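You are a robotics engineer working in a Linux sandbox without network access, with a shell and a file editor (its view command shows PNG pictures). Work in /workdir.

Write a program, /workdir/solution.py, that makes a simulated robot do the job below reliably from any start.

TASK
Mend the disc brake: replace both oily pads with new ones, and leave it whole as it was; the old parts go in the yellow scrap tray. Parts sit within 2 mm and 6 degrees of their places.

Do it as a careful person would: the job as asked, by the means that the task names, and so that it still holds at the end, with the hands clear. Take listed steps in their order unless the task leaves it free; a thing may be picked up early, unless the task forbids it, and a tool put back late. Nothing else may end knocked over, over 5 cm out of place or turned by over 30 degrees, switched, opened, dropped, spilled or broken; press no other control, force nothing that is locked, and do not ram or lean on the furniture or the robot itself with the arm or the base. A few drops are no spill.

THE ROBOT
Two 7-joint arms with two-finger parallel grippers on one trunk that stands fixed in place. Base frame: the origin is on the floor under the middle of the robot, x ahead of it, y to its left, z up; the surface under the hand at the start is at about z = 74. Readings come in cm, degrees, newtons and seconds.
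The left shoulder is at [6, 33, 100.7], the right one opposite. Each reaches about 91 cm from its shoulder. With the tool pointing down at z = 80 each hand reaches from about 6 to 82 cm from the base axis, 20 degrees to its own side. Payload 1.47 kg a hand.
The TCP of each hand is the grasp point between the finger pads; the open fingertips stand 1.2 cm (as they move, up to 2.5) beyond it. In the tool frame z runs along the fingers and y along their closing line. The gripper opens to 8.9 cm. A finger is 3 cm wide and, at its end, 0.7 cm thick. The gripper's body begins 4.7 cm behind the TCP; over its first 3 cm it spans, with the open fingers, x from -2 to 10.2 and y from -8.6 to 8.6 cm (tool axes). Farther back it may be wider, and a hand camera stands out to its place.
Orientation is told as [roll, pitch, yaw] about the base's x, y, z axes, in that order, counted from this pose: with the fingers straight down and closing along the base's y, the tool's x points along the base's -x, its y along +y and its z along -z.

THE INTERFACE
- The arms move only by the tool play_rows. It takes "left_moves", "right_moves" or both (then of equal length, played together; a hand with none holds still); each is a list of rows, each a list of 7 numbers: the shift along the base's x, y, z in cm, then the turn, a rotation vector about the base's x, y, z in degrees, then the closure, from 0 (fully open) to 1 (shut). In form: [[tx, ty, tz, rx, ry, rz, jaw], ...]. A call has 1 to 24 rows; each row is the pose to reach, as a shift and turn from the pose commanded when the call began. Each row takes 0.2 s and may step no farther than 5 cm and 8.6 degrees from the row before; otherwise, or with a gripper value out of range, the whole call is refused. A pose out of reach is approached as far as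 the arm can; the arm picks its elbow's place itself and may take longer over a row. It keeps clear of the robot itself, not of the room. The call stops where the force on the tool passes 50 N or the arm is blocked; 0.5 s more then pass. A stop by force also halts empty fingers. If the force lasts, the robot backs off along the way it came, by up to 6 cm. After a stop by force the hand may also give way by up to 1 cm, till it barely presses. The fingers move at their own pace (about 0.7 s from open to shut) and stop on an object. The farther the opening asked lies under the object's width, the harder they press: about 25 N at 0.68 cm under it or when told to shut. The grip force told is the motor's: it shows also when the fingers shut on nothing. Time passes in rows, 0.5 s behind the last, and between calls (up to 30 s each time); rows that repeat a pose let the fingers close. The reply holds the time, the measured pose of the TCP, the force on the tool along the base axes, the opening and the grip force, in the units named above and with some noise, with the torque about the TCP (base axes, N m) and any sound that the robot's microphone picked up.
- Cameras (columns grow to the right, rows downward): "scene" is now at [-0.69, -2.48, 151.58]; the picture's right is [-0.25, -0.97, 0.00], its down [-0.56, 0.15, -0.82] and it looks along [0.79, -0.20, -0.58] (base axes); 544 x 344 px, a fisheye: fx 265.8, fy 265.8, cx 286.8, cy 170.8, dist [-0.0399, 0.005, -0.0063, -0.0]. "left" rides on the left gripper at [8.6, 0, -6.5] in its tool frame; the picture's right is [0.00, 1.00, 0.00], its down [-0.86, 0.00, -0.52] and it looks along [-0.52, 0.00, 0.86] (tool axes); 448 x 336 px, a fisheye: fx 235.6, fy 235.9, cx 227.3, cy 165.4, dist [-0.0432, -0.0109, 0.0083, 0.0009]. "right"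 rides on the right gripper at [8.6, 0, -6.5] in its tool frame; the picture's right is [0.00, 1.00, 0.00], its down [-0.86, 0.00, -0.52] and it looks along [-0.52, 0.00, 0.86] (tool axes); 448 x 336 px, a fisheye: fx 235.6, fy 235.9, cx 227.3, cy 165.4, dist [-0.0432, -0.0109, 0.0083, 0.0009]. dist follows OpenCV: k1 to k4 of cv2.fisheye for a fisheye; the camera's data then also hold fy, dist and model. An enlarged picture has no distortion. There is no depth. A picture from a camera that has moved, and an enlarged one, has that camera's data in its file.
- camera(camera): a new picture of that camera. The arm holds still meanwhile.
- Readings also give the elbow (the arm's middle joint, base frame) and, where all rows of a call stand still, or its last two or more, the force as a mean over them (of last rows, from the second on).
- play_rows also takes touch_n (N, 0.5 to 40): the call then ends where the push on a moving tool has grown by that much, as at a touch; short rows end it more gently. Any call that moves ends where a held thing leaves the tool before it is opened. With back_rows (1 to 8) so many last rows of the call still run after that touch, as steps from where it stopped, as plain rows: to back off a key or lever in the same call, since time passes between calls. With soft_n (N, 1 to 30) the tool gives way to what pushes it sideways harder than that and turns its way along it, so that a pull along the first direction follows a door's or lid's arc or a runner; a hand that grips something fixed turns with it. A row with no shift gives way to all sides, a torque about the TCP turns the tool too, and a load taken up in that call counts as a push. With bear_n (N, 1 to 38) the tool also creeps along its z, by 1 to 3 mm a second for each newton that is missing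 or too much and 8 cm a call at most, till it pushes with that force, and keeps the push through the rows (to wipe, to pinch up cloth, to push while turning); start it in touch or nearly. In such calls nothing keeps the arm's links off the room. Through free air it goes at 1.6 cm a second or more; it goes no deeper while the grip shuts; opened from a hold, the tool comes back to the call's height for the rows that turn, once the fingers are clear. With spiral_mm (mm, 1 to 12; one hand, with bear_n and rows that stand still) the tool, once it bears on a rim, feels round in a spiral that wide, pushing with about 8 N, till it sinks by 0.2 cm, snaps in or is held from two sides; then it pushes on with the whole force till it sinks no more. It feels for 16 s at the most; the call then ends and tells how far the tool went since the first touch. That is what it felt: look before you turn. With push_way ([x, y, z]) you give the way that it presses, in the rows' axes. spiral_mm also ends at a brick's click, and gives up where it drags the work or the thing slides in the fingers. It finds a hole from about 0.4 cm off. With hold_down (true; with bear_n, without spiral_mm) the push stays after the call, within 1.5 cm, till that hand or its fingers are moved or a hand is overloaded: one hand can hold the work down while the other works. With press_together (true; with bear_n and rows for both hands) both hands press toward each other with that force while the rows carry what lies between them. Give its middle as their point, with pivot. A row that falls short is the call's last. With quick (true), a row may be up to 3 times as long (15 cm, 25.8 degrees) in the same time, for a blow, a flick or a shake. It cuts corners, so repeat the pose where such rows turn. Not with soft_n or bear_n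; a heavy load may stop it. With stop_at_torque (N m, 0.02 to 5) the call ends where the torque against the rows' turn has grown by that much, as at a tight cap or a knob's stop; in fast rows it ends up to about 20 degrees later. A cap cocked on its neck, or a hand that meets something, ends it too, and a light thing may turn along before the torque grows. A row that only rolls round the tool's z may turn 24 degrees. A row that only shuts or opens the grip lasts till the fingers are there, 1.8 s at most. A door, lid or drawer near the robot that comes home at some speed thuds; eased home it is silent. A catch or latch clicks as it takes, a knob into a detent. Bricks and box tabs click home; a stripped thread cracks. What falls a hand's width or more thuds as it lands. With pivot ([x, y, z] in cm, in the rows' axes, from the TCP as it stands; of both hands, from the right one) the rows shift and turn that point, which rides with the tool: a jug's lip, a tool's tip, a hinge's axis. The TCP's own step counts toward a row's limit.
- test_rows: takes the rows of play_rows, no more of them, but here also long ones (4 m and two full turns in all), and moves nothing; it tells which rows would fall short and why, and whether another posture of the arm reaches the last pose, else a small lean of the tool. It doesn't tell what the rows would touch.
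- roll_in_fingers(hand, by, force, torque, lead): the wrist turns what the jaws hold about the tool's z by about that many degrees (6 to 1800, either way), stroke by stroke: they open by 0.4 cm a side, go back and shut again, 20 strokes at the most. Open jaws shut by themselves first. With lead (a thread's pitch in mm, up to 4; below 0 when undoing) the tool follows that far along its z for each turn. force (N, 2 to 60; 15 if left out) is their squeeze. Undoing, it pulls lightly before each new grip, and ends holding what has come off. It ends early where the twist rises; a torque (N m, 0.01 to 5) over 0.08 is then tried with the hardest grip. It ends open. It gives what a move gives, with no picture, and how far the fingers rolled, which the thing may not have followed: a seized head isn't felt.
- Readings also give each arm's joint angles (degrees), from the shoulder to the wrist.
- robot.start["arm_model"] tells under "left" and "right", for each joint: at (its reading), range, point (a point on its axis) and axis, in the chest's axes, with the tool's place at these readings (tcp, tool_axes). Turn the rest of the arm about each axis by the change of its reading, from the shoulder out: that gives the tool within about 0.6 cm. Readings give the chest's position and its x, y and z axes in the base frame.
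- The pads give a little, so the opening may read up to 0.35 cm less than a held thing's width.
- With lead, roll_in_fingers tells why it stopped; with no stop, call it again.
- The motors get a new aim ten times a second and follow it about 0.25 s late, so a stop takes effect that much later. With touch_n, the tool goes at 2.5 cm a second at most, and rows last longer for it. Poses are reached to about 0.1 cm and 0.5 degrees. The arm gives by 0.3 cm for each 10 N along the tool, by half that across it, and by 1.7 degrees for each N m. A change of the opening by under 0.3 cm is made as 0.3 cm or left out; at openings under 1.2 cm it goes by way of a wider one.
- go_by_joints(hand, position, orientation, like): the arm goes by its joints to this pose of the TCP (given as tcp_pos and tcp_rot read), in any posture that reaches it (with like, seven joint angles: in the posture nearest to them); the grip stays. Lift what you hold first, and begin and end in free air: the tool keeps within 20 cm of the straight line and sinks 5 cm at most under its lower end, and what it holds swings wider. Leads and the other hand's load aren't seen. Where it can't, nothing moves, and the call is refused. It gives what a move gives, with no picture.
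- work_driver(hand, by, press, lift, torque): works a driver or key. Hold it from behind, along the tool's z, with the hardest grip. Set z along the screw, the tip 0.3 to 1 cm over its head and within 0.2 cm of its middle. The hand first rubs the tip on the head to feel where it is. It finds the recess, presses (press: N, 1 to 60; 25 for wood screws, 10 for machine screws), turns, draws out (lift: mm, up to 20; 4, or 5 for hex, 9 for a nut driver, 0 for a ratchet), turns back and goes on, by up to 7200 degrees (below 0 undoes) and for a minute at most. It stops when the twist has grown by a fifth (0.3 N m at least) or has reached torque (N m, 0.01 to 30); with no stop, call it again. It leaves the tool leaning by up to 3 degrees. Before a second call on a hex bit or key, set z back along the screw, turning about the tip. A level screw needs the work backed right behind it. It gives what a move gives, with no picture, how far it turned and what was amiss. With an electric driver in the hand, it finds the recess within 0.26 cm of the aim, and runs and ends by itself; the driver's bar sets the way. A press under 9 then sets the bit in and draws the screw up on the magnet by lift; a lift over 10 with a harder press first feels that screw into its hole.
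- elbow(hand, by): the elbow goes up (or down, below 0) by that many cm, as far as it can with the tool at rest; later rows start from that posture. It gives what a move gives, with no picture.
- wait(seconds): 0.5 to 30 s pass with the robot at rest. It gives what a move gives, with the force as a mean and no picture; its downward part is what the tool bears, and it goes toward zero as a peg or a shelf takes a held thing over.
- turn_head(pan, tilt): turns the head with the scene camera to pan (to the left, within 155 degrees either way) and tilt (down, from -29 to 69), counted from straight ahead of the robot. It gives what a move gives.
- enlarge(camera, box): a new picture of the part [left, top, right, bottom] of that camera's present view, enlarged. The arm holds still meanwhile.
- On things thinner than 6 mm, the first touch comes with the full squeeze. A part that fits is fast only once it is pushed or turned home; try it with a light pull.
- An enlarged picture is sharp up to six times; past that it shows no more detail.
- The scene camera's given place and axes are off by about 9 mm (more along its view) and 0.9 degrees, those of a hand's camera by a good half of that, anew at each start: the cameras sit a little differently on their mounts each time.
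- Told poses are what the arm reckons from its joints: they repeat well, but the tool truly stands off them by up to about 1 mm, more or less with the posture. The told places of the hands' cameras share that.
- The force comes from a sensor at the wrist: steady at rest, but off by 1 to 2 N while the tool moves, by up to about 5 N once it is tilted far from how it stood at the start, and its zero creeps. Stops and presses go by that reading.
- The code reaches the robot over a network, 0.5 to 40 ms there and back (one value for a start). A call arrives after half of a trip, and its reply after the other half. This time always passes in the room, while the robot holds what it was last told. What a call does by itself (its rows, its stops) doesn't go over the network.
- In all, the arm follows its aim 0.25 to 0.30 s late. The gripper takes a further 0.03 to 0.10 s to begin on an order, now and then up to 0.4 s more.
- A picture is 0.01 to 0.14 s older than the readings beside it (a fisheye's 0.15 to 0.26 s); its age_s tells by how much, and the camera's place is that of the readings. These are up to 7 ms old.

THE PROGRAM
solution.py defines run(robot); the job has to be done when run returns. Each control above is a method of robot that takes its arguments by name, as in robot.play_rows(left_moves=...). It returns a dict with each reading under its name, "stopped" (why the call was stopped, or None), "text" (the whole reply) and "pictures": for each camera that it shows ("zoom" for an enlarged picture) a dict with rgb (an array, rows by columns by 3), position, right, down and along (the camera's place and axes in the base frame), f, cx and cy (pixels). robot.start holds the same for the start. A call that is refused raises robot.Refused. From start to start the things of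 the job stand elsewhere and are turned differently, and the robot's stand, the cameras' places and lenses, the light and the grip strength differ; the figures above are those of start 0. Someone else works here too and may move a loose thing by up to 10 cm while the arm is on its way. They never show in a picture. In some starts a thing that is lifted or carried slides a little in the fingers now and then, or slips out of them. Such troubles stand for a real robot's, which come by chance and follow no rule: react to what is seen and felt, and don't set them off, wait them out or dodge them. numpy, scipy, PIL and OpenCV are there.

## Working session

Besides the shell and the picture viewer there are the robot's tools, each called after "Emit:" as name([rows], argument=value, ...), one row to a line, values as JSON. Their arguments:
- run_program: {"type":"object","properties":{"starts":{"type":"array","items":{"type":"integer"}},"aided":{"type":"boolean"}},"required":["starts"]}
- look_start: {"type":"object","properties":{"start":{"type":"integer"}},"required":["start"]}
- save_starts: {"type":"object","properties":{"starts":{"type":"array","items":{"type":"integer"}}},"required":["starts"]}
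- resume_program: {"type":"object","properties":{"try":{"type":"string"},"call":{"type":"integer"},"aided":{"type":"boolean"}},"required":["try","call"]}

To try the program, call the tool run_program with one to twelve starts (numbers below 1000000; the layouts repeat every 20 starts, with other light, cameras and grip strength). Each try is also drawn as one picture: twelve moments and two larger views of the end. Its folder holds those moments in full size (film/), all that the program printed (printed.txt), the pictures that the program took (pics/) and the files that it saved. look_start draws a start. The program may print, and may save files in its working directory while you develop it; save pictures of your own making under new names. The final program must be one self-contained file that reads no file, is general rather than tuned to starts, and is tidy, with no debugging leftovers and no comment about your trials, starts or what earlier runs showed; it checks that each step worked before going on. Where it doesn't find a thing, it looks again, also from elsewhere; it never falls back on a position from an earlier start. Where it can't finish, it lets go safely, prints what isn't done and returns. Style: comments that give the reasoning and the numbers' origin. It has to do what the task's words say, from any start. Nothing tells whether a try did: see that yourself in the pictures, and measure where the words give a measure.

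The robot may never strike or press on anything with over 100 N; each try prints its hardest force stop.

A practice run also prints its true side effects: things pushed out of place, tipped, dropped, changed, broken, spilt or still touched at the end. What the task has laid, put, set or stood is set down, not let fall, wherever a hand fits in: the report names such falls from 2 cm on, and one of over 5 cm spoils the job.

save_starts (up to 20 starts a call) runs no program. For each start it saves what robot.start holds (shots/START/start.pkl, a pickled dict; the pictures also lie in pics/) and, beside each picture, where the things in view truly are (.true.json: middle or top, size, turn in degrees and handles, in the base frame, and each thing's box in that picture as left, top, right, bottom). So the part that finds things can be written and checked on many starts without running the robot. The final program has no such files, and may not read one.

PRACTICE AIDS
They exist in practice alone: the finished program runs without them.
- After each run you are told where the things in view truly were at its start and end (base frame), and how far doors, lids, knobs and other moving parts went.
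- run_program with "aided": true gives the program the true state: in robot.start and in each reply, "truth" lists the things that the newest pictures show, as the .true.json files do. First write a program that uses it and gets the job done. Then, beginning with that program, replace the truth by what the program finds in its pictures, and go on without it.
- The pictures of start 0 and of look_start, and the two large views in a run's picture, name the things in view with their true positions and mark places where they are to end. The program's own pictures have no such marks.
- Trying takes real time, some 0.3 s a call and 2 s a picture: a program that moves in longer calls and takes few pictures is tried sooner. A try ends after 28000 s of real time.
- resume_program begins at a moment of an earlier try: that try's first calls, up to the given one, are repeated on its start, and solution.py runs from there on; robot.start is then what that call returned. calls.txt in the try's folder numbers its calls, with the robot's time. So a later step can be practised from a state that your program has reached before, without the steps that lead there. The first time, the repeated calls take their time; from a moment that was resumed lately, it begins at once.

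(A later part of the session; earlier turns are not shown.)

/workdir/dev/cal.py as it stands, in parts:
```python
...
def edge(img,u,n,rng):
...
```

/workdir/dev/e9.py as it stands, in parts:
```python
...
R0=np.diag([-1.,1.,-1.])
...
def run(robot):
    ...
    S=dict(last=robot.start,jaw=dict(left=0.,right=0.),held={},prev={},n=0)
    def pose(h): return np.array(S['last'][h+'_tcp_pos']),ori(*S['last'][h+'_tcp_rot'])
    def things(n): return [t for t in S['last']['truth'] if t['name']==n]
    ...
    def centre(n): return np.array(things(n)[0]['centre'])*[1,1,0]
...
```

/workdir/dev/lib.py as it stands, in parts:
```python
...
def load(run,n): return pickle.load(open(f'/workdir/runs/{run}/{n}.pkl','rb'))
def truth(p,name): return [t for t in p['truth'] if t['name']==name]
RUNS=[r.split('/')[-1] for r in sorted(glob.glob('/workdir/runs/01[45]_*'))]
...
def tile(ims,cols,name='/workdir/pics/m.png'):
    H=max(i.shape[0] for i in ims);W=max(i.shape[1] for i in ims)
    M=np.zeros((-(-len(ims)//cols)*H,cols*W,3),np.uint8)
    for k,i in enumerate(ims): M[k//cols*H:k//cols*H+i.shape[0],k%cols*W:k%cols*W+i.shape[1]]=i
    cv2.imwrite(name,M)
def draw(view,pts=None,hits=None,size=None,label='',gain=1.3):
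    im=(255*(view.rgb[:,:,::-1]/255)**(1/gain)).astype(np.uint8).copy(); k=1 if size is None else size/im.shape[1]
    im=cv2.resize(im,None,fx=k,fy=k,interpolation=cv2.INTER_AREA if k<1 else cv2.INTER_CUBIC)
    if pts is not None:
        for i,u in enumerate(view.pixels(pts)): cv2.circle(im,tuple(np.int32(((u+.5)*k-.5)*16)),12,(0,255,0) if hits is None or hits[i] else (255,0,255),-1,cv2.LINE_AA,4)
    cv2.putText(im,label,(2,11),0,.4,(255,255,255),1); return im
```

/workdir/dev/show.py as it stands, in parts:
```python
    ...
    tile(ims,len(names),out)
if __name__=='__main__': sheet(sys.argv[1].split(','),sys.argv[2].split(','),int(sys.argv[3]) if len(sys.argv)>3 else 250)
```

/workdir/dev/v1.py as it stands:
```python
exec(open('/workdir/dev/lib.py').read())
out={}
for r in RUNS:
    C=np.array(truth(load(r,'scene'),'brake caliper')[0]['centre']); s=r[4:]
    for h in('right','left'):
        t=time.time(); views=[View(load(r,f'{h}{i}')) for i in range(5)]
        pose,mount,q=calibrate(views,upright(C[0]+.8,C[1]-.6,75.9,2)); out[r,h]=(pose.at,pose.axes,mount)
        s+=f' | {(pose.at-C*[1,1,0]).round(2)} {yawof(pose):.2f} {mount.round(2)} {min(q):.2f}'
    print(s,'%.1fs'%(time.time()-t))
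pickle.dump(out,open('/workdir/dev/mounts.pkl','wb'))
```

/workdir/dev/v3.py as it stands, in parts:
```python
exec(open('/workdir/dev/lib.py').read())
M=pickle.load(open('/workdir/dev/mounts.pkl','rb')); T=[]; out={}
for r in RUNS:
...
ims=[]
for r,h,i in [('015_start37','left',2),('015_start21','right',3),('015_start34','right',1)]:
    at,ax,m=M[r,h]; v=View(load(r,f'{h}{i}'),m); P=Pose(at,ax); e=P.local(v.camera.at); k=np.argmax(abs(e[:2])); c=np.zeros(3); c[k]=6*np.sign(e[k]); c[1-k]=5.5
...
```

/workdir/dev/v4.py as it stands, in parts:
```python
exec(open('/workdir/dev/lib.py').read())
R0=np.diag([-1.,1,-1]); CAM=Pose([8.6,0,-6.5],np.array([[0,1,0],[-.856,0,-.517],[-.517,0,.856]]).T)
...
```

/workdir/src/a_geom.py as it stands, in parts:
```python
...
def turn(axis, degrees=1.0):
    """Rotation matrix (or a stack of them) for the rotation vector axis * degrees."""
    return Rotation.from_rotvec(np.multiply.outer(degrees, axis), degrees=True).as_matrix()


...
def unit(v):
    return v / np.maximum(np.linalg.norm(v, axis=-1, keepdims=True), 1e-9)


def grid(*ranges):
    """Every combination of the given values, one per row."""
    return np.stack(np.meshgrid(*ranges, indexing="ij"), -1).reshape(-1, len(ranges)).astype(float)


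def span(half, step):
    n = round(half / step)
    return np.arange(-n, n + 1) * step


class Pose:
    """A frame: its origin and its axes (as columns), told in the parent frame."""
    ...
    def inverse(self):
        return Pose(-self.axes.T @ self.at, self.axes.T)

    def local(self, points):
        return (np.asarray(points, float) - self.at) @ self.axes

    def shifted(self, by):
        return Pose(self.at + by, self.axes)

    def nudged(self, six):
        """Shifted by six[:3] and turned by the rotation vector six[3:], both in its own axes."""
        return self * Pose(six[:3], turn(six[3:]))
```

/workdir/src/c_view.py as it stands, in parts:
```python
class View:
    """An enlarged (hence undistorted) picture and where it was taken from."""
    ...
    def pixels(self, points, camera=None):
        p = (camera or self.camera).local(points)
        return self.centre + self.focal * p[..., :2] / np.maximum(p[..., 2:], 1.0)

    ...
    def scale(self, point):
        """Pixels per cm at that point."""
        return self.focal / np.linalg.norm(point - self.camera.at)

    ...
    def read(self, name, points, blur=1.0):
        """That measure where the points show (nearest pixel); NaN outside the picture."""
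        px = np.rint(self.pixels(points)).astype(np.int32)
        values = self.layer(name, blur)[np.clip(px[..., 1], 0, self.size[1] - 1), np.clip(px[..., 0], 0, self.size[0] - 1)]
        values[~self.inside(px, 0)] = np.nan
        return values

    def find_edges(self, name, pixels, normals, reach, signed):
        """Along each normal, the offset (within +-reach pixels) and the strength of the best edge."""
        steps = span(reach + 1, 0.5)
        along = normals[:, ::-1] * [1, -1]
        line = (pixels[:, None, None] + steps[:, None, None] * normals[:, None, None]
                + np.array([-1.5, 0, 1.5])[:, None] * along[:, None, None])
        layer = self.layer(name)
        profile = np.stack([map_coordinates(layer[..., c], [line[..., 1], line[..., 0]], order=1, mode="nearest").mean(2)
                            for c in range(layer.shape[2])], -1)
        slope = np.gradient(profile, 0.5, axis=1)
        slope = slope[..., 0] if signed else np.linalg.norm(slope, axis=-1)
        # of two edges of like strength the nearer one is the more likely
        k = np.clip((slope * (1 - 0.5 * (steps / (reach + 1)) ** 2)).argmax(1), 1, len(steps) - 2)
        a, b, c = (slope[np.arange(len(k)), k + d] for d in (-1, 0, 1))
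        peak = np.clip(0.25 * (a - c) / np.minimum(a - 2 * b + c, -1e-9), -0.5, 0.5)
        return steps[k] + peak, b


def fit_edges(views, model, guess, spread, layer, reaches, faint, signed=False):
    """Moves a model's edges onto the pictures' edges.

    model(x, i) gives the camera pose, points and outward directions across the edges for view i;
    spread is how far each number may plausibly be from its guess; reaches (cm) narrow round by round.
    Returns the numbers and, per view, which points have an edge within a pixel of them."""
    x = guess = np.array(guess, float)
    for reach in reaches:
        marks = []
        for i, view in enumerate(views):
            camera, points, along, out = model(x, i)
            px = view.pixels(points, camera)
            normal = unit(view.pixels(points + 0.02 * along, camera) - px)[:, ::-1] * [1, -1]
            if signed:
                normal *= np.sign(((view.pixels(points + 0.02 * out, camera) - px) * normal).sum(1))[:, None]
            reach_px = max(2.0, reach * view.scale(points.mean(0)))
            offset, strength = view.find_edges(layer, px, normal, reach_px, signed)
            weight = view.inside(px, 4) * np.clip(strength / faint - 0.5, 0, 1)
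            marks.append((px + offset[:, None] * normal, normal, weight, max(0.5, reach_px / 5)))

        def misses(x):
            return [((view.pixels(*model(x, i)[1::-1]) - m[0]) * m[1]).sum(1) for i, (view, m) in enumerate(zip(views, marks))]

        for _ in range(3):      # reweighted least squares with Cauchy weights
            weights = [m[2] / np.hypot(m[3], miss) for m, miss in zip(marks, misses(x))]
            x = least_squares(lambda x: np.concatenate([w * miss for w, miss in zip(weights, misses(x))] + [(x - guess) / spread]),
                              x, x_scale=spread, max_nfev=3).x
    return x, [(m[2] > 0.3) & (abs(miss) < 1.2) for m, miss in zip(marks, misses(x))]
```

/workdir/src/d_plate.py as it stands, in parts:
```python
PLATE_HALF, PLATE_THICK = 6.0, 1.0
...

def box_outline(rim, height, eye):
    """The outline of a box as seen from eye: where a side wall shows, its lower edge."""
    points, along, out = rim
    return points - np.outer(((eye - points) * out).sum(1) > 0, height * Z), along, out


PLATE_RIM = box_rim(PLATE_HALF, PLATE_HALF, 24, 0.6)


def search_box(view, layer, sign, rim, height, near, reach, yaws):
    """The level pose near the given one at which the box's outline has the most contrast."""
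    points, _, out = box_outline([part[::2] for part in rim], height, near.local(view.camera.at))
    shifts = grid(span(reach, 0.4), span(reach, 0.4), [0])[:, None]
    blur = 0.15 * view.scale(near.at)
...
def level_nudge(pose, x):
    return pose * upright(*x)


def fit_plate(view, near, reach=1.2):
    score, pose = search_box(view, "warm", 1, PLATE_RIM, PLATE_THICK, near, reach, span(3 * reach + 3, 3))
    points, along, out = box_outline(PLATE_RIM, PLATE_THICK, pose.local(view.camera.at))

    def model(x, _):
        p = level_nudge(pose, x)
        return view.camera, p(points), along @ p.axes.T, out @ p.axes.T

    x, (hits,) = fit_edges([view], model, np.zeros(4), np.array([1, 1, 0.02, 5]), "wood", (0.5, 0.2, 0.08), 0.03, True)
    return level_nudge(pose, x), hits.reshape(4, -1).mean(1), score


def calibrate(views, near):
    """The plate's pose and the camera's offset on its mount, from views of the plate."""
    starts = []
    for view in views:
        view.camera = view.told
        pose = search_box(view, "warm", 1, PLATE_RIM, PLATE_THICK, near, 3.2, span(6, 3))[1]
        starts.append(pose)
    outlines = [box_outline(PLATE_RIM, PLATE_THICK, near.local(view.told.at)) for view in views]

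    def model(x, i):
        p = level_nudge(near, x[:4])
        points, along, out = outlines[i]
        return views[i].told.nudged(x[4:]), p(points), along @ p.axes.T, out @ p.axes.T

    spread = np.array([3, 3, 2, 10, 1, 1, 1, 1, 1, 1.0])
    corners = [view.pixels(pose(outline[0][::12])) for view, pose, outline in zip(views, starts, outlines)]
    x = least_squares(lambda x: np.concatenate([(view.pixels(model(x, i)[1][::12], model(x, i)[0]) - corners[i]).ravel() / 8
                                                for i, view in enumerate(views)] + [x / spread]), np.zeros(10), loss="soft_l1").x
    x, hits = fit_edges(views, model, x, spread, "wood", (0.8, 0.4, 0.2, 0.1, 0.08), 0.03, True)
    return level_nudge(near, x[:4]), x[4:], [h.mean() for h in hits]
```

```bash
cd /workdir; python3 - <<'E'
import re
s=open('src/d_plate.py').read()
a=s.index('def box_outline'); b=s.index('PLATE_RIM =')
s=s[:a]+'''def box_outline(rim, height, eye):
    """The outline of a box as seen from eye: where a side wall shows, its lower edge."""
    points, along, out = rim
    return points - np.outer(((eye - points) * out).sum(1) > 0, height * Z), along, out


def clean_sides(eye):
    """The plate's upper edges whose wall is hidden; a wall in view mirrors the wood and blurs the outline."""
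    keep = ((eye - PLATE_RIM[0]) * PLATE_RIM[2]).sum(1) < 0.3
    return [part[keep] for part in PLATE_RIM]


'''+s[b:]
s=s.replace("points, along, out = box_outline(PLATE_RIM, PLATE_THICK, pose.local(view.camera.at))","points, along, out = clean_sides(pose.local(view.camera.at))")
s=s.replace("hits.reshape(4, -1).mean(1)","hits.reshape(-1, 24).mean(1)")
a=s.index('def calibrate')
s=s[:a]+'''def calibrate(views, near):
    """The plate's pose and the camera's offset on its mount, from views of the plate."""
    rough = [search_box(view, "warm", 1, PLATE_RIM, PLATE_THICK, near, 3.2, span(6, 3))[1] for view in views]
    outlines = [clean_sides(pose.local(view.told.at)) for view, pose in zip(views, rough)]

    def model(x, i):
        # x: plate (4), mount (6), and per view how far the arm stood off its told place (3)
        plate = level_nudge(near, x[:4])
        points, along, out = outlines[i]
        camera = views[i].told.nudged(x[4:10]).shifted(x[10 + 3 * i:13 + 3 * i])
        return camera, plate(points), along @ plate.axes.T, out @ plate.axes.T

    def off_rough(x):
        return np.concatenate([(view.pixels(*model(x, i)[1::-1]) - view.pixels(rough[i](outlines[i][0]), view.told))[::12].ravel() / 8
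                               for i, view in enumerate(views)] + [x / spread])

    spread = np.r_[3, 3, 2, 10, [0.6] * 6, [0.05] * 3 * len(views)]
    x = least_squares(off_rough, np.zeros(len(spread)), loss="soft_l1", x_scale=spread).x
    x, hits = fit_edges(views, model, np.zeros(len(spread)), spread, "wood", (0.7, 0.3, 0.12, 0.08), 0.03, True, start=x)
    return level_nudge(near, x[:4]), x[4:10], [h.mean() for h in hits]
'''
open('src/d_plate.py','w').write(s)
s=open('src/c_view.py').read()
s=s.replace("faint, signed=False):","faint, signed=False, start=None):").replace("    x = guess = np.array(guess, float)\n","    x = np.array(guess if start is None else start, float)\n")
open('src/c_view.py','w').write(s)
E
python3 dev/v1.py | cut -c1-150; python3 -c "
import pickle
p=pickle.load(open('/workdir/runs/015_start34/hover1_z.pkl','rb'))
for t in p['truth']: print(t)"|cut -c1-250
```

```text
start11 | [ 0.03 -0.01 76.04] 0.37 [-0.04  0.12  0.2   0.01  0.4   0.25] 0.52 | [-0.12  0.14 75.87] 0.26 [-0.51  0.44  0.45 -0.24 -0.17 -0.01] 0.67 1.
start17 | [-0.07  0.05 76.03] 0.13 [ 0.17 -0.57 -0.02  0.   -0.04 -0.39] 0.48 | [ 0.1  -0.01 75.87] 0.21 [-0.65  0.27 -0.67 -0.2  -0.18  0.11] 0.68 0.
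start31 | [-0.05  0.06 76.04] 0.15 [ 0.05 -0.07 -0.13  0.02 -0.39 -0.12] 0.52 | [ 0.15 -0.11 75.94] 0.18 [-0.08 -0.61 -0.01 -0.08  0.27  0.34] 0.54 0.
start51 | [ 0.06 -0.   75.98] -0.24 [-0.03 -0.24 -0.15  0.15 -0.23 -0.31] 0.48 | [-0.1   0.17 75.92] -0.19 [-0.23 -0.01 -0.54 -0.41 -0.15 -0.02] 0.54 
start20 | [-0.02  0.09 75.99] -0.10 [ 0.53 -0.21 -0.11 -0.43 -0.36 -0.46] 0.68 | [-0.06 -0.06 75.95] -0.28 [ 0.28 -0.22  0.13  0.46 -0.18 -0.12] 0.54 
start21 | [ 0.05 -0.05 75.98] -0.07 [0.47 0.62 0.47 0.22 0.05 0.09] 0.81 | [-0.05  0.06 75.98] -0.33 [ 0.2  -0.23 -0.53 -0.36 -0.22 -0.06] 0.54 1.0s
start23 | [-0.04 -0.05 76.17] -0.13 [ 0.28 -0.22 -0.19  0.14 -0.12 -0.19] 0.56 | [ 0.04  0.2  76.01] -0.18 [ 0.27 -0.14  0.84 -0.06  0.17 -0.2 ] 0.56 
start24 | [ 0.06 -0.05 75.99] -0.05 [ 0.32  0.26  0.73  0.24 -0.19 -0.26] 0.50 | [ 0.01  0.09 75.88] -0.21 [ 0.17  0.09  0.07  0.38  0.09 -0.06] 0.54 
start28 | [-0.01  0.11 76.  ] 0.24 [ 0.18  0.04 -0.81  0.18 -0.13 -0.03] 0.68 | [-0.12 -0.06 76.01] -0.00 [-0.23 -0.21  0.67 -0.06 -0.11  0.28] 0.54 0
start29 | [-0.11  0.08 76.09] -0.05 [-0.14 -0.26  0.2   0.1  -0.19 -0.07] 0.46 | [ 0.02 -0.07 75.78] -0.31 [-0.05  0.28 -0.99  0.1   0.54 -0.19] 0.54 
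start32 | [ 0.03  0.09 75.99] -0.15 [-0.16 -0.09 -0.01  0.61  0.06 -0.24] 0.56 | [-0.11 -0.1  75.8 ] -0.09 [-0.17  0.2  -0.11 -0.05 -0.12  0.04] 0.50 
start33 | [ 0.11  0.04 75.97] 0.13 [ 0.32 -0.06  0.05  0.08 -0.44 -0.09] 0.56 | [-0.08  0.04 75.98] -0.04 [-0.52 -0.32 -0.28 -0.07 -0.25  0.1 ] 0.54 0
start34 | [ 0.21 -0.04 75.83] 0.43 [ 0.24 -0.14 -0.88 -0.03 -0.03 -0.07] 0.67 | [ 0.01  0.18 75.84] 0.06 [-0.36 -0.39 -0.36  0.57 -0.66 -0.12] 0.68 1.
start35 | [-0.02 -0.17 75.96] -0.03 [-0.3   0.26  0.23 -0.15  0.1  -0.05] 0.46 | [ 0.05  0.12 75.85] 0.11 [-0.24  0.21  0.88 -0.89  0.12  0.23] 0.56 0
start37 | [-0.17 -0.01 75.96] 0.27 [-0.49  0.56  0.49 -0.19 -0.45  0.29] 0.46 | [ 0.14  0.05 75.74] -0.23 [0.17 0.3  0.26 0.19 0.24 0.42] 0.69 0.9s
start39 | [-0.05  0.04 76.  ] -0.33 [ 0.26 -0.21  0.2  -0.08  0.2  -0.09] 0.52 | [ 0.13  0.07 75.86] -0.54 [ 0.21 -0.14 -0.45 -0.41  0.36 -0.47] 0.56 
{'name': 'new silver pad', 'centre': [45.5, 1.7, 86.2], 'size': [0.7, 4.2, 4.8], 'yaw': -90.0, 'tilt': 1, 'foot_top_z': [83.8, 88.6]}
{'name': 'new silver pad', 'centre': [45.5, 13.0, 77.3], 'size': [0.7, 4.2, 4.8], 'yaw': 90.0, 'tilt': 1, 'foot_top_z': [74.9, 79.7]}
{'name': 'pad pin', 'centre': [37.5, -28.2, 84.7], 'size': [1.1, 1.0, 4.7], 'yaw': -3.0, 'tilt': 95, 'foot_top_z': [83.8, 85.6]}
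{'name': 'oily pad', 'centre': [44.4, -12.1, 75.6], 'size': [0.7, 4.2, 4.8], 'yaw': -89.0, 'tilt': 85, 'foot_top_z': [75.0, 76.1]}
{'name': 'oily pad', 'centre': [44.5, -17.2, 75.6], 'size': [0.7, 4.2, 4.8], 'yaw': -89.0, 'tilt': 95, 'foot_top_z': [75.1, 76.2]}
{'name': 'scrap tray', 'top': [44.5, -14.5, 75.3], 'size': [10.4, 7.9], 'yaw': -90.0}
{'name': 'brake caliper', 'centre': [45.5, 1.4, 78.8], 'size': [12.0, 12.0, 7.9], 'yaw': -92.0, 'tilt': 0, 'foot_top_z': [74.9, 82.8]}
{'name': 'brake board', 'centre': [43.5, 2.0, 75.1], 'size': [46.0, 22.0, 2.3], 'yaw': -90.0, 'tilt': 0, 'foot_top_z': [74.0, 76.3]}
{'name': 'yellow scrap tray', 'centre': [44.5, -14.5, 75.9], 'size': [11.0, 8.5, 2.0], 'yaw': -90.0, 'tilt': 0, 'foot_top_z': [74.9, 76.9]}
{'name': 'brake leaflet', 'centre': [67.7, 1.2, 87.3], 'size': [42.0, 19.3, 26.5], 'yaw': -88.0, 'tilt': 0, 'foot_top_z': [74.0, 100.5]}
{'name': 'green lead', 'centre': [58.7, -41.0, 74.3], 'corners': [[51.3, -38.9, 74.2], [51.1, -42.6, 74.2], [68.1, -44.0, 74.6], [68.1, -38.0, 74.6]], 'top_z': 74.7}
{'name': 'red lead', 'centre': [58.7, -53.4, 74.3], 'corners': [[52.4, -50.5, 74.2], [51.5, -55.9, 74.2], [68.1, -56.4, 74.6], [68.1, -50.4, 74.6]], 'top_z': 74.7}
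{'name': 'green plug', 'centre': [70.2, -38.0, 74.6], 'size': [1.3, 1.3, 4.6], 'yaw': -90.0, 'tilt': 90, 'foot_top_z': [74.0, 75.3]}
{'name': 'green plug', 'centre': [70.2, -44.0, 74.6], 'size': [1.3, 1.3, 4.6], 'yaw': -90.0, 'tilt': 90, 'foot_top_z': [74.0, 75.3]}
{'name': 'red plug', 'centre': [70.2, -50.4, 74.6], 'size': [1.3, 1.3, 4.6], 'yaw': -90.0, 'tilt': 90, 'foot_top_z': [74.0, 75.3]}
{'name': 'yellow lead', 'centre': [58.7, -65.8, 74.3], 'corners': [[51.6, -63.9, 74.2], [51.8, -68.7, 74.2], [68.1, -68.8, 74.6], [68.1, -62.8, 74.6]], 'top_z': 74.7}
```

```bash
cd /workdir; cat > dev/v5.py <<'E'
exec(open('/workdir/dev/lib.py').read())
M=pickle.load(open('/workdir/dev/mounts.pkl','rb'))
def warp(v,P,w,ru=(-2.6,2.6),rv=(-3.2,2.5),sc=95,gain=1.8,plane='face'):
    a=np.arange(*ru,1/sc); b=np.arange(rv[1],rv[0],-1/sc); A,B=np.meshgrid(a,b)
    pts=np.dstack([A,0*A+w,B]) if plane=='face' else np.dstack([A,B,0*A+w])
    u=v.pixels(P(pts)).astype(np.float32); im=cv2.remap(v.rgb[:,:,::-1],u[...,0],u[...,1],cv2.INTER_CUBIC); im=(255*np.clip(im/255,0,1)**(1/gain)).astype(np.uint8); ov=im.copy()
    for t in np.arange(np.ceil(ru[0]*2)/2,ru[1],.5): x=int(round((t-ru[0])*sc)); cv2.line(ov,(x,0),(x,len(b)),(255,255,0),1); cv2.putText(ov,'%g'%t,(x+1,10),0,.35,(0,255,255),1); cv2.putText(im,'%g'%t,(x+1,10),0,.35,(0,255,255),1)
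    for t in np.arange(np.ceil(rv[0]*2)/2,rv[1],.5): y=int(round((rv[1]-t)*sc)); cv2.line(ov,(0,y),(len(a),y),(255,255,0),1); cv2.putText(ov,'%g'%t,(1,y-1),0,.35,(0,255,255),1); cv2.putText(im,'%g'%t,(1,y-1),0,.35,(0,255,255),1)
    return cv2.addWeighted(im,.75,ov,.25,0)
if __name__=='__main__':
  ims=[]
  r='015_start21'; at,ax,m=M[r,'left']; C=np.array(truth(load(r,'scene'),'brake caliper')[0]['centre']); d=at-[C[0],C[1],75.95]
  for n,side in (('lift1',1),('lift-1',-1)):
    p=load(r,n); v=View(p,m); t=max(truth(p,'new silver pad'),key=lambda t:t['centre'][2]); P=Pose(np.array(t['centre'])+d+[0,-side*.07,.4],np.eye(3))
    ims.append(warp(v,P,-.075))
  p=load(r,'oldheld1'); v=View(p,m); t=max(truth(p,'oily pad'),key=lambda t:t['centre'][2]); R=turn(X,-45); P=Pose(np.array(t['centre'])+d+R@[0,-.07,.4],R); ims.append(warp(v,P,-.075,gain=2.5))
  for n,side in (('lift1',1),('lift-1',-1)):
    p=load(r,n); v=View(p,m); t=max(truth(p,'new silver pad'),key=lambda t:t['centre'][2]); P=Pose(np.array(t['centre'])+d+[0,-side*.07,.4],np.eye(3))
    ims.append(warp(v,P,2.0,rv=(-1,1),plane='top'))
  ims.append(warp(v,P,-.415,rv=(0,2.3)))
  tile(ims,3)
E
python3 dev/v5.py
```

```text
(no output)
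```

View /workdir/pics/m.png

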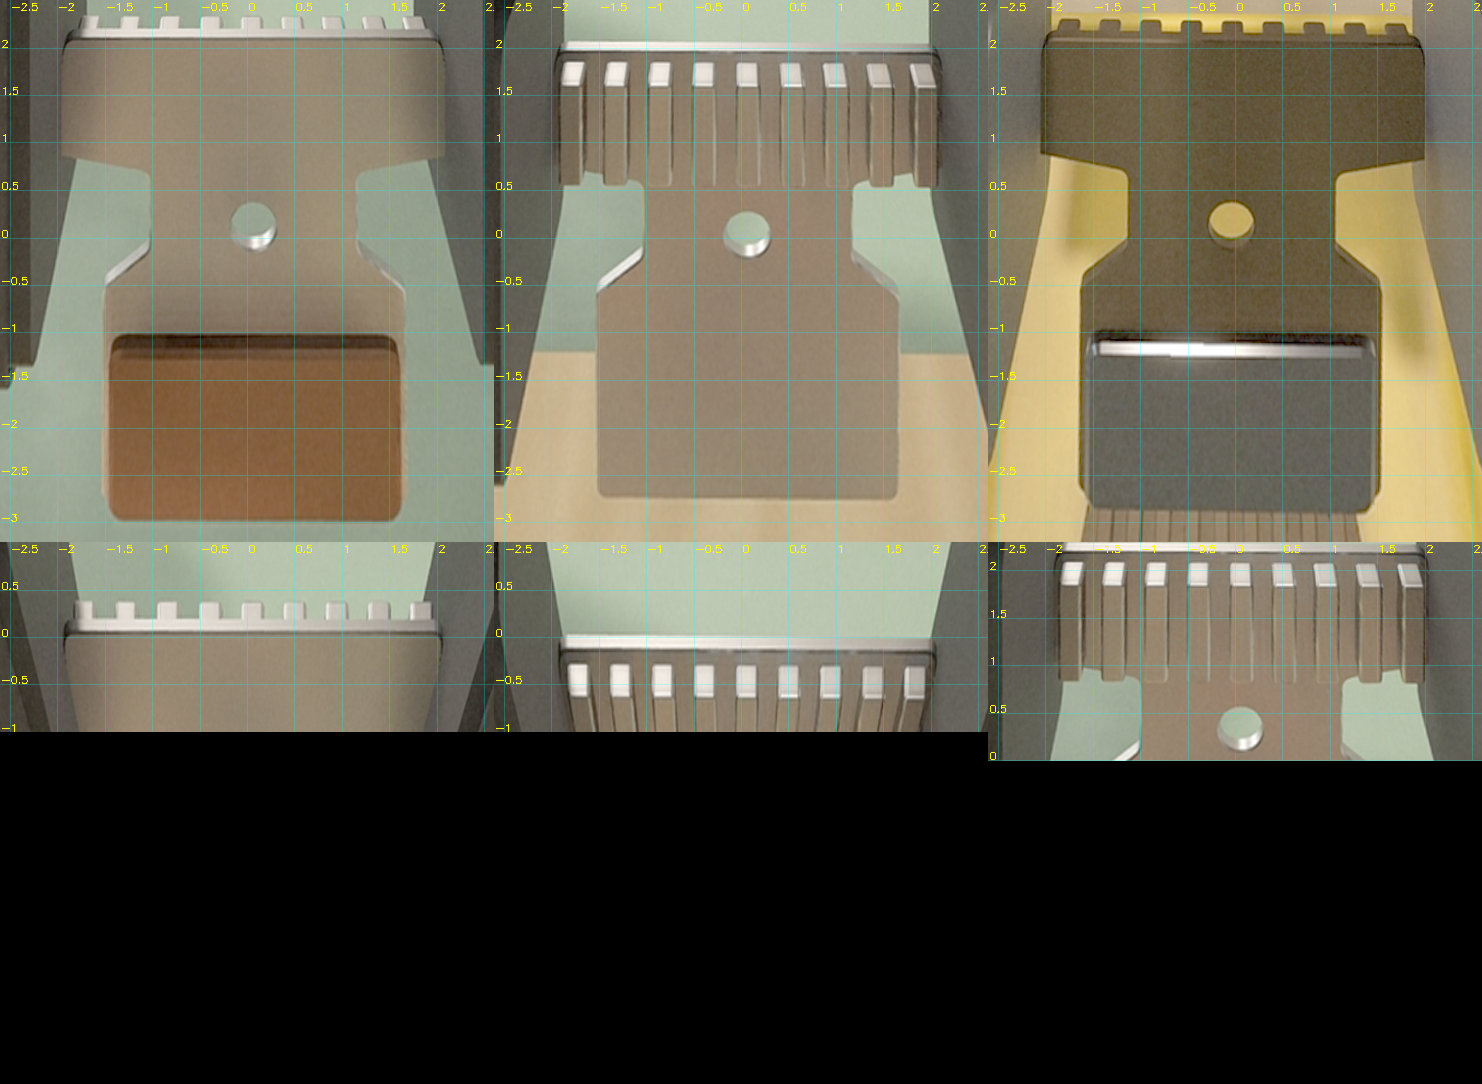

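```bash
cd /workdir; python3 - <<'E'
s=open('src/c_view.py').read()
s=s.replace("    def find_edges(self,",'''    def edge_maps(self, slack):
        """For eight directions: how clearly an edge runs that way within slack pixels (-1 to 1)."""
        key = "edges", int(round(slack))
        if key not in self._layers:
            layer = self.layer("any", 1.0 + 0.15 * key[1])
            dy, dx = np.gradient(layer, axis=(0, 1))
            across = [np.tanh(np.linalg.norm(dy * np.cos(a) - dx * np.sin(a), axis=-1) / FAINT_EDGE) for a in np.arange(8) * np.pi / 8]
            maps = np.array([across[k] * (across[k] - across[k - 4]) for k in range(8)], np.float32)
            near = cv2.getStructuringElement(cv2.MORPH_ELLIPSE, (key[1] // 2 * 2 + 1,) * 2)
            maps = [cv2.GaussianBlur(cv2.dilate(m, near), (0, 0), 0.5 + key[1] / 3) for m in maps]
            self._layers[key] = np.pad(maps, ((0, 0), (1, 1), (1, 1)))
        return self._layers[key]

    def edge_score(self, points, along, shifts, slack):
        """For each shift of the model: the mean evidence for its edges, to within slack cm."""
        maps = self.edge_maps(slack * self.scale(points.mean(0) + shifts.mean(0)))
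        middle = points + shifts.mean(0)
        run = self.pixels(middle + 0.02 * along) - self.pixels(middle)
        way = np.rint(np.arctan2(run[:, 1], run[:, 0]) * 8 / np.pi).astype(int) % 8
        p = self.camera.local(points).astype(np.float32) + (shifts @ self.camera.axes).astype(np.float32)[:, None]
        column, row = (np.clip(p[..., k] * np.float32(self.focal) / np.maximum(p[..., 2], 1) + np.float32(self.centre[k] + 1.5),
                               0, self.size[k] + 1).astype(np.int32) for k in (0, 1))
        return maps[way, row, column].mean(1)

    def find_edges(self,''')
s='FAINT_EDGE = 0.02       # change of log brightness per pixel; about three times the grain\n\n\n'+s
open('src/c_view.py','w').write(s)
E
cat > src/e_pad.py <<'E'
SH = dict(body=1.57, foot=-2.8, sh0=-0.62, sh1=-0.2, neck=1.1, n1=0.58, head=2.07, h0=0.75, top=2.0, t=0.075,
          pitch=0.44, fw=0.11, fd=0.41, f0=0.75, f1=1.85, lw=1.47, l0=-2.75, l1=-1.15, ld=0.275, hole=0.24)


def segments(corners, step, margin=0.08):
    points, along = [], []
    for a, b in corners:
        a, b = np.array(a, float), np.array(b, float)
        n = step if isinstance(step, int) else max(1, round(np.linalg.norm(b - a) / step))
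        points += [a + (b - a) * (k + 0.5) / n for k in range(n)]
        along += [unit(b - a)] * n
    return np.array(points), np.array(along)


def pad_edges(d=SH):
    half = [(0, d['foot']), (d['body'], d['foot']), (d['body'], d['sh0']), (d['neck'], d['sh1']), (d['neck'], d['n1']),
            (d['head'], d['h0']), (d['head'], d['top']), (0, d['top'])]
    parts = []
    for s in (-1, 1):
        for w in (-d['t'], d['t']):
            for (a, b), n in zip(zip(half, half[1:]), (8, 12, 5, 5, 5, 4, 8)):
                parts.append(segments([((s * a[0], w, a[1]), (s * b[0], w, b[1]))], n))
        lin = [(0, d['l0']), (d['lw'], d['l0']), (d['lw'], d['l1']), (0, d['l1'])]
        parts.append(segments([((s * a[0], -d['ld'], a[1]), (s * b[0], -d['ld'], b[1])) for a, b in zip(lin, lin[1:])], 6))
        parts.append(segments([((0, -d['t'], d['l1']), (s * d['lw'], -d['t'], d['l1']))], 6))
    for w in (-d['t'], d['t']):
        a = np.arange(12) * np.pi / 6
        parts.append((np.c_[d['hole'] * np.cos(a), 0 * a + w, d['hole'] * np.sin(a)], np.c_[-np.sin(a), 0 * a, np.cos(a)]))
    for k in range(-4, 5):
        u = k * d['pitch']
        for s in (-1, 1):
            e = u + s * d['fw']
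            parts.append(segments([((e, d['fd'], d['f0']), (e, d['fd'], d['f1'])), ((e, d['t'], d['f1']), (e, d['fd'], d['f1']))], 2))
        parts.append(segments([((u - d['fw'], w, v), (u + d['fw'], w, v)) for w, v in ((d['fd'], d['f1']), (d['fd'], d['f0']), (d['t'], d['f1']))], 1))
    return np.concatenate([p[0] for p in parts]), np.concatenate([p[1] for p in parts])


def in_pad(p, d=SH):
    u, w, v = abs(p[..., 0]), p[..., 1], p[..., 2]
    width = np.interp(v, [d['foot'], d['sh0'], d['sh1'], d['n1'], d['h0'], d['top']], [d['body'], d['body'], d['neck'], d['neck'], d['head'], d['head']], 0, 0)
    plate = (abs(w) < d['t']) & (u < width) & (np.hypot(u, v) > d['hole'])
    lining = (w < 0) & (w > -d['ld']) & (u < d['lw']) & (v > d['l0']) & (v < d['l1'])
    fins = (w > 0) & (w < d['fd']) & (v > d['f0']) & (v < d['f1']) & (u < 4.5 * d['pitch']) & (abs(u - d['pitch'] * np.rint(u / d['pitch'])) < d['fw'])
    return plate | lining | fins


PAD_EDGES = pad_edges()


def pad_shows(eye):
    points = PAD_EDGES[0]
    return ~in_pad(points[:, None] + unit(eye - points)[:, None] * np.geomspace(0.02, 2.5, 40)[:, None]).any(1)


def search_pad(views, poses, shifts, slack, keep=None):
    found = []
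    for pose in poses:
        score = 0
        for view in views:
            shows = pad_shows(pose.local(view.camera.at - shifts.mean(0)))
            if keep is not None:
                shows &= keep
            score = score + view.edge_score(pose(PAD_EDGES[0][shows]), PAD_EDGES[1][shows] @ pose.axes.T, shifts, slack) / len(views)
        found.append((score.max(), pose.shifted(shifts[score.argmax()])))
    return sorted(found, key=lambda f: -f[0])


def fit_pad(views, pose, spread, keep=None):
    shows = [pad_shows(pose.local(view.camera.at)) & (True if keep is None else keep) for view in views]

    def model(x, i):
        p = pose.nudged(x)
        return views[i].camera, p(PAD_EDGES[0][shows[i]]), PAD_EDGES[1][shows[i]] @ p.axes.T, None

    x, hits = fit_edges(views, model, np.zeros(6), np.array(spread, float), "any", (0.1, 0.06, 0.04), FAINT_EDGE)
    return pose.nudged(x), shows, hits
E
cat > dev/v6.py <<'E'
exec(open('/workdir/dev/lib.py').read())
M=pickle.load(open('/workdir/dev/mounts.pkl','rb')); R0=np.diag([-1.,1,-1])
def tcp(p,h): s=p['state']; return Pose(s[h+'_tcp_pos'],Rotation.from_euler('xyz',s[h+'_tcp_rot'],degrees=True).as_matrix()@R0)
def held(r,n,fins_away,xoff):
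    p=load(r,n); v=View(p,M[r,'left'][2]); T=tcp(p,'left')
    ax=np.array([[0,1,0],[-1,0,0],[0,0,-1]]).T if fins_away else np.array([[0,-1,0],[1,0,0],[0,0,-1]]).T
    ax=ax*[np.linalg.det(ax),1,1]
    poses=[T*Pose([xoff,0,1.45],turn(Y,a))*Pose([0,0,.75],ax) for a in span(12,3)]
    sh=grid(span(.5,.1),span(.15,.05),span(.6,.1)+.3)@T.axes.T
    f=search_pad([v],poses,sh,.08); P,shows,hits=fit_pad([v],f[0][1],[.3,.3,.3,5,2,2])
    return v,T,P,shows[0],hits[0],f[0][0],p
if __name__=='__main__':
  ims=[]; keep=[]
  for r in RUNS:
    s=r[9:]
    for n,fa,xo in (('lift1',1,0),('hover1_z',1,0),('lift-1',0,-1),('hover-1_z',0,-1),('oldheld1',1,-1),('oldheld-1',0,-1)):
        try: t=time.time(); v,T,P,sh,hit,sc,p=held(r,n,fa,xo)
        except FileNotFoundError: continue
        I=T.inverse()*P; keep.append((r,n,P.at,P.axes,hit.mean()))
        if 'old' not in n: s+=' | %5.2f %5.2f %4.2f %4.1f %.2f %.2f'%(*I([0,0,-2.8]),np.degrees(np.arcsin(I.axes[0,2])),sc,hit.mean())
        if r in('015_start37',): ims.append(draw(v,P(PAD_EDGES[0][sh]),hit,500,n))
    print(s)
  tile(ims,3); print(time.time()-t); pickle.dump(keep,open('/workdir/dev/pads.pkl','wb'))
E
python3 dev/v6.py
```

```text
11 | -0.18  0.08 5.12 -1.0 0.64 0.52 | -0.18  0.12 5.10 -0.9 0.62 0.54 | -1.08  0.03 4.91  2.1 0.63 0.65 | -1.08  0.04 4.88  1.7 0.62 0.59
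17 | -0.04 -0.06 5.08 -0.8 0.62 0.57 | -0.05 -0.05 5.09 -1.2 0.62 0.62 | -1.01 -0.09 4.94  1.7 0.63 0.62 | -0.98 -0.07 4.88  1.6 0.61 0.65
31 | -0.02 -0.10 5.13 -0.7 0.61 0.55 |  0.08 -0.09 5.01  0.0 0.60 0.47 | -0.78 -0.09 4.91  1.7 0.66 0.65 | -0.72 -0.07 4.88  1.7 0.63 0.67
51 | -0.10  0.08 4.94  0.2 0.60 0.55 | -0.27  0.11 5.12 -0.4 0.59 0.64 | -0.99  0.07 4.86  2.1 0.63 0.62 | -0.97  0.08 4.81  1.5 0.62 0.57
20 |  0.00  0.11 5.02 -0.7 0.61 0.60
21 | -0.07 -0.01 5.09 -1.5 0.61 0.62 |  0.01  0.03 4.98 -0.8 0.59 0.63 | -0.97 -0.01 4.86  1.9 0.63 0.62 | -0.92 -0.01 4.80  1.4 0.63 0.64
23 | -0.15 -0.06 4.90 -1.4 0.60 0.63 | -0.18 -0.01 4.94 -0.8 0.57 0.60 | -0.90 -0.00 4.91  1.5 0.62 0.67 | -0.86  0.01 4.92  1.4 0.61 0.61
24 | -0.07  0.04 4.95  0.2 0.62 0.55 | -0.05  0.05 4.91  0.6 0.60 0.59 | -0.99  0.10 4.98  1.8 0.63 0.66 | -0.97  0.10 4.99  1.6 0.61 0.61
28 |  0.09  0.17 5.08 -1.8 0.62 0.67 |  0.03  0.17 5.08 -0.9 0.62 0.54 | -0.81  0.11 4.91  2.0 0.63 0.62 | -0.79  0.09 4.90  1.9 0.63 0.61
29 | -0.03 -0.10 5.30 -0.8 0.62 0.56 |  0.05 -0.10 5.18 -0.2 0.64 0.51 | -0.84 -0.12 4.97  2.1 0.63 0.65 | -0.79 -0.13 4.98  1.7 0.64 0.65
32 |  0.12  0.16 5.22 -1.2 0.60 0.58 |  0.12  0.10 5.12 -0.3 0.59 0.55 | -0.88  0.09 4.97  2.3 0.62 0.60 | -0.83  0.09 4.95  2.0 0.61 0.65
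33 | -0.13  0.15 5.07 -0.3 0.61 0.55 | -0.15  0.12 5.07 -0.5 0.63 0.58 | -0.98  0.13 4.78  1.7 0.64 0.62 | -0.97  0.13 4.73  1.7 0.64 0.63
34 | -0.18 -0.02 5.14 -1.3 0.62 0.61 | -0.21  0.04 5.64 -0.5 0.60 0.64 | -0.99 -0.04 4.95  2.3 0.63 0.62 | -0.94 -0.04 4.92  2.1 0.62 0.57
35 | -0.13 -0.02 5.09 -1.7 0.60 0.62 | -0.16 -0.08 5.05 -0.5 0.60 0.50 | -1.05 -0.04 4.98  2.0 0.63 0.63 | -1.02 -0.06 4.95  2.0 0.62 0.62
37 | -0.14 -0.10 5.22 -1.3 0.61 0.54 | -0.13 -0.10 5.20 -0.7 0.59 0.57 | -1.04 -0.08 5.11  2.0 0.64 0.69 | -0.99 -0.07 5.09  1.9 0.63 0.69
39 | -0.02 -0.07 5.06 -0.9 0.61 0.59 |  0.01 -0.05 5.08 -0.5 0.59 0.54 | -0.90 -0.10 5.00  1.9 0.64 0.65 | -0.87 -0.09 5.00  1.8 0.61 0.62
0.4125351905822754
```

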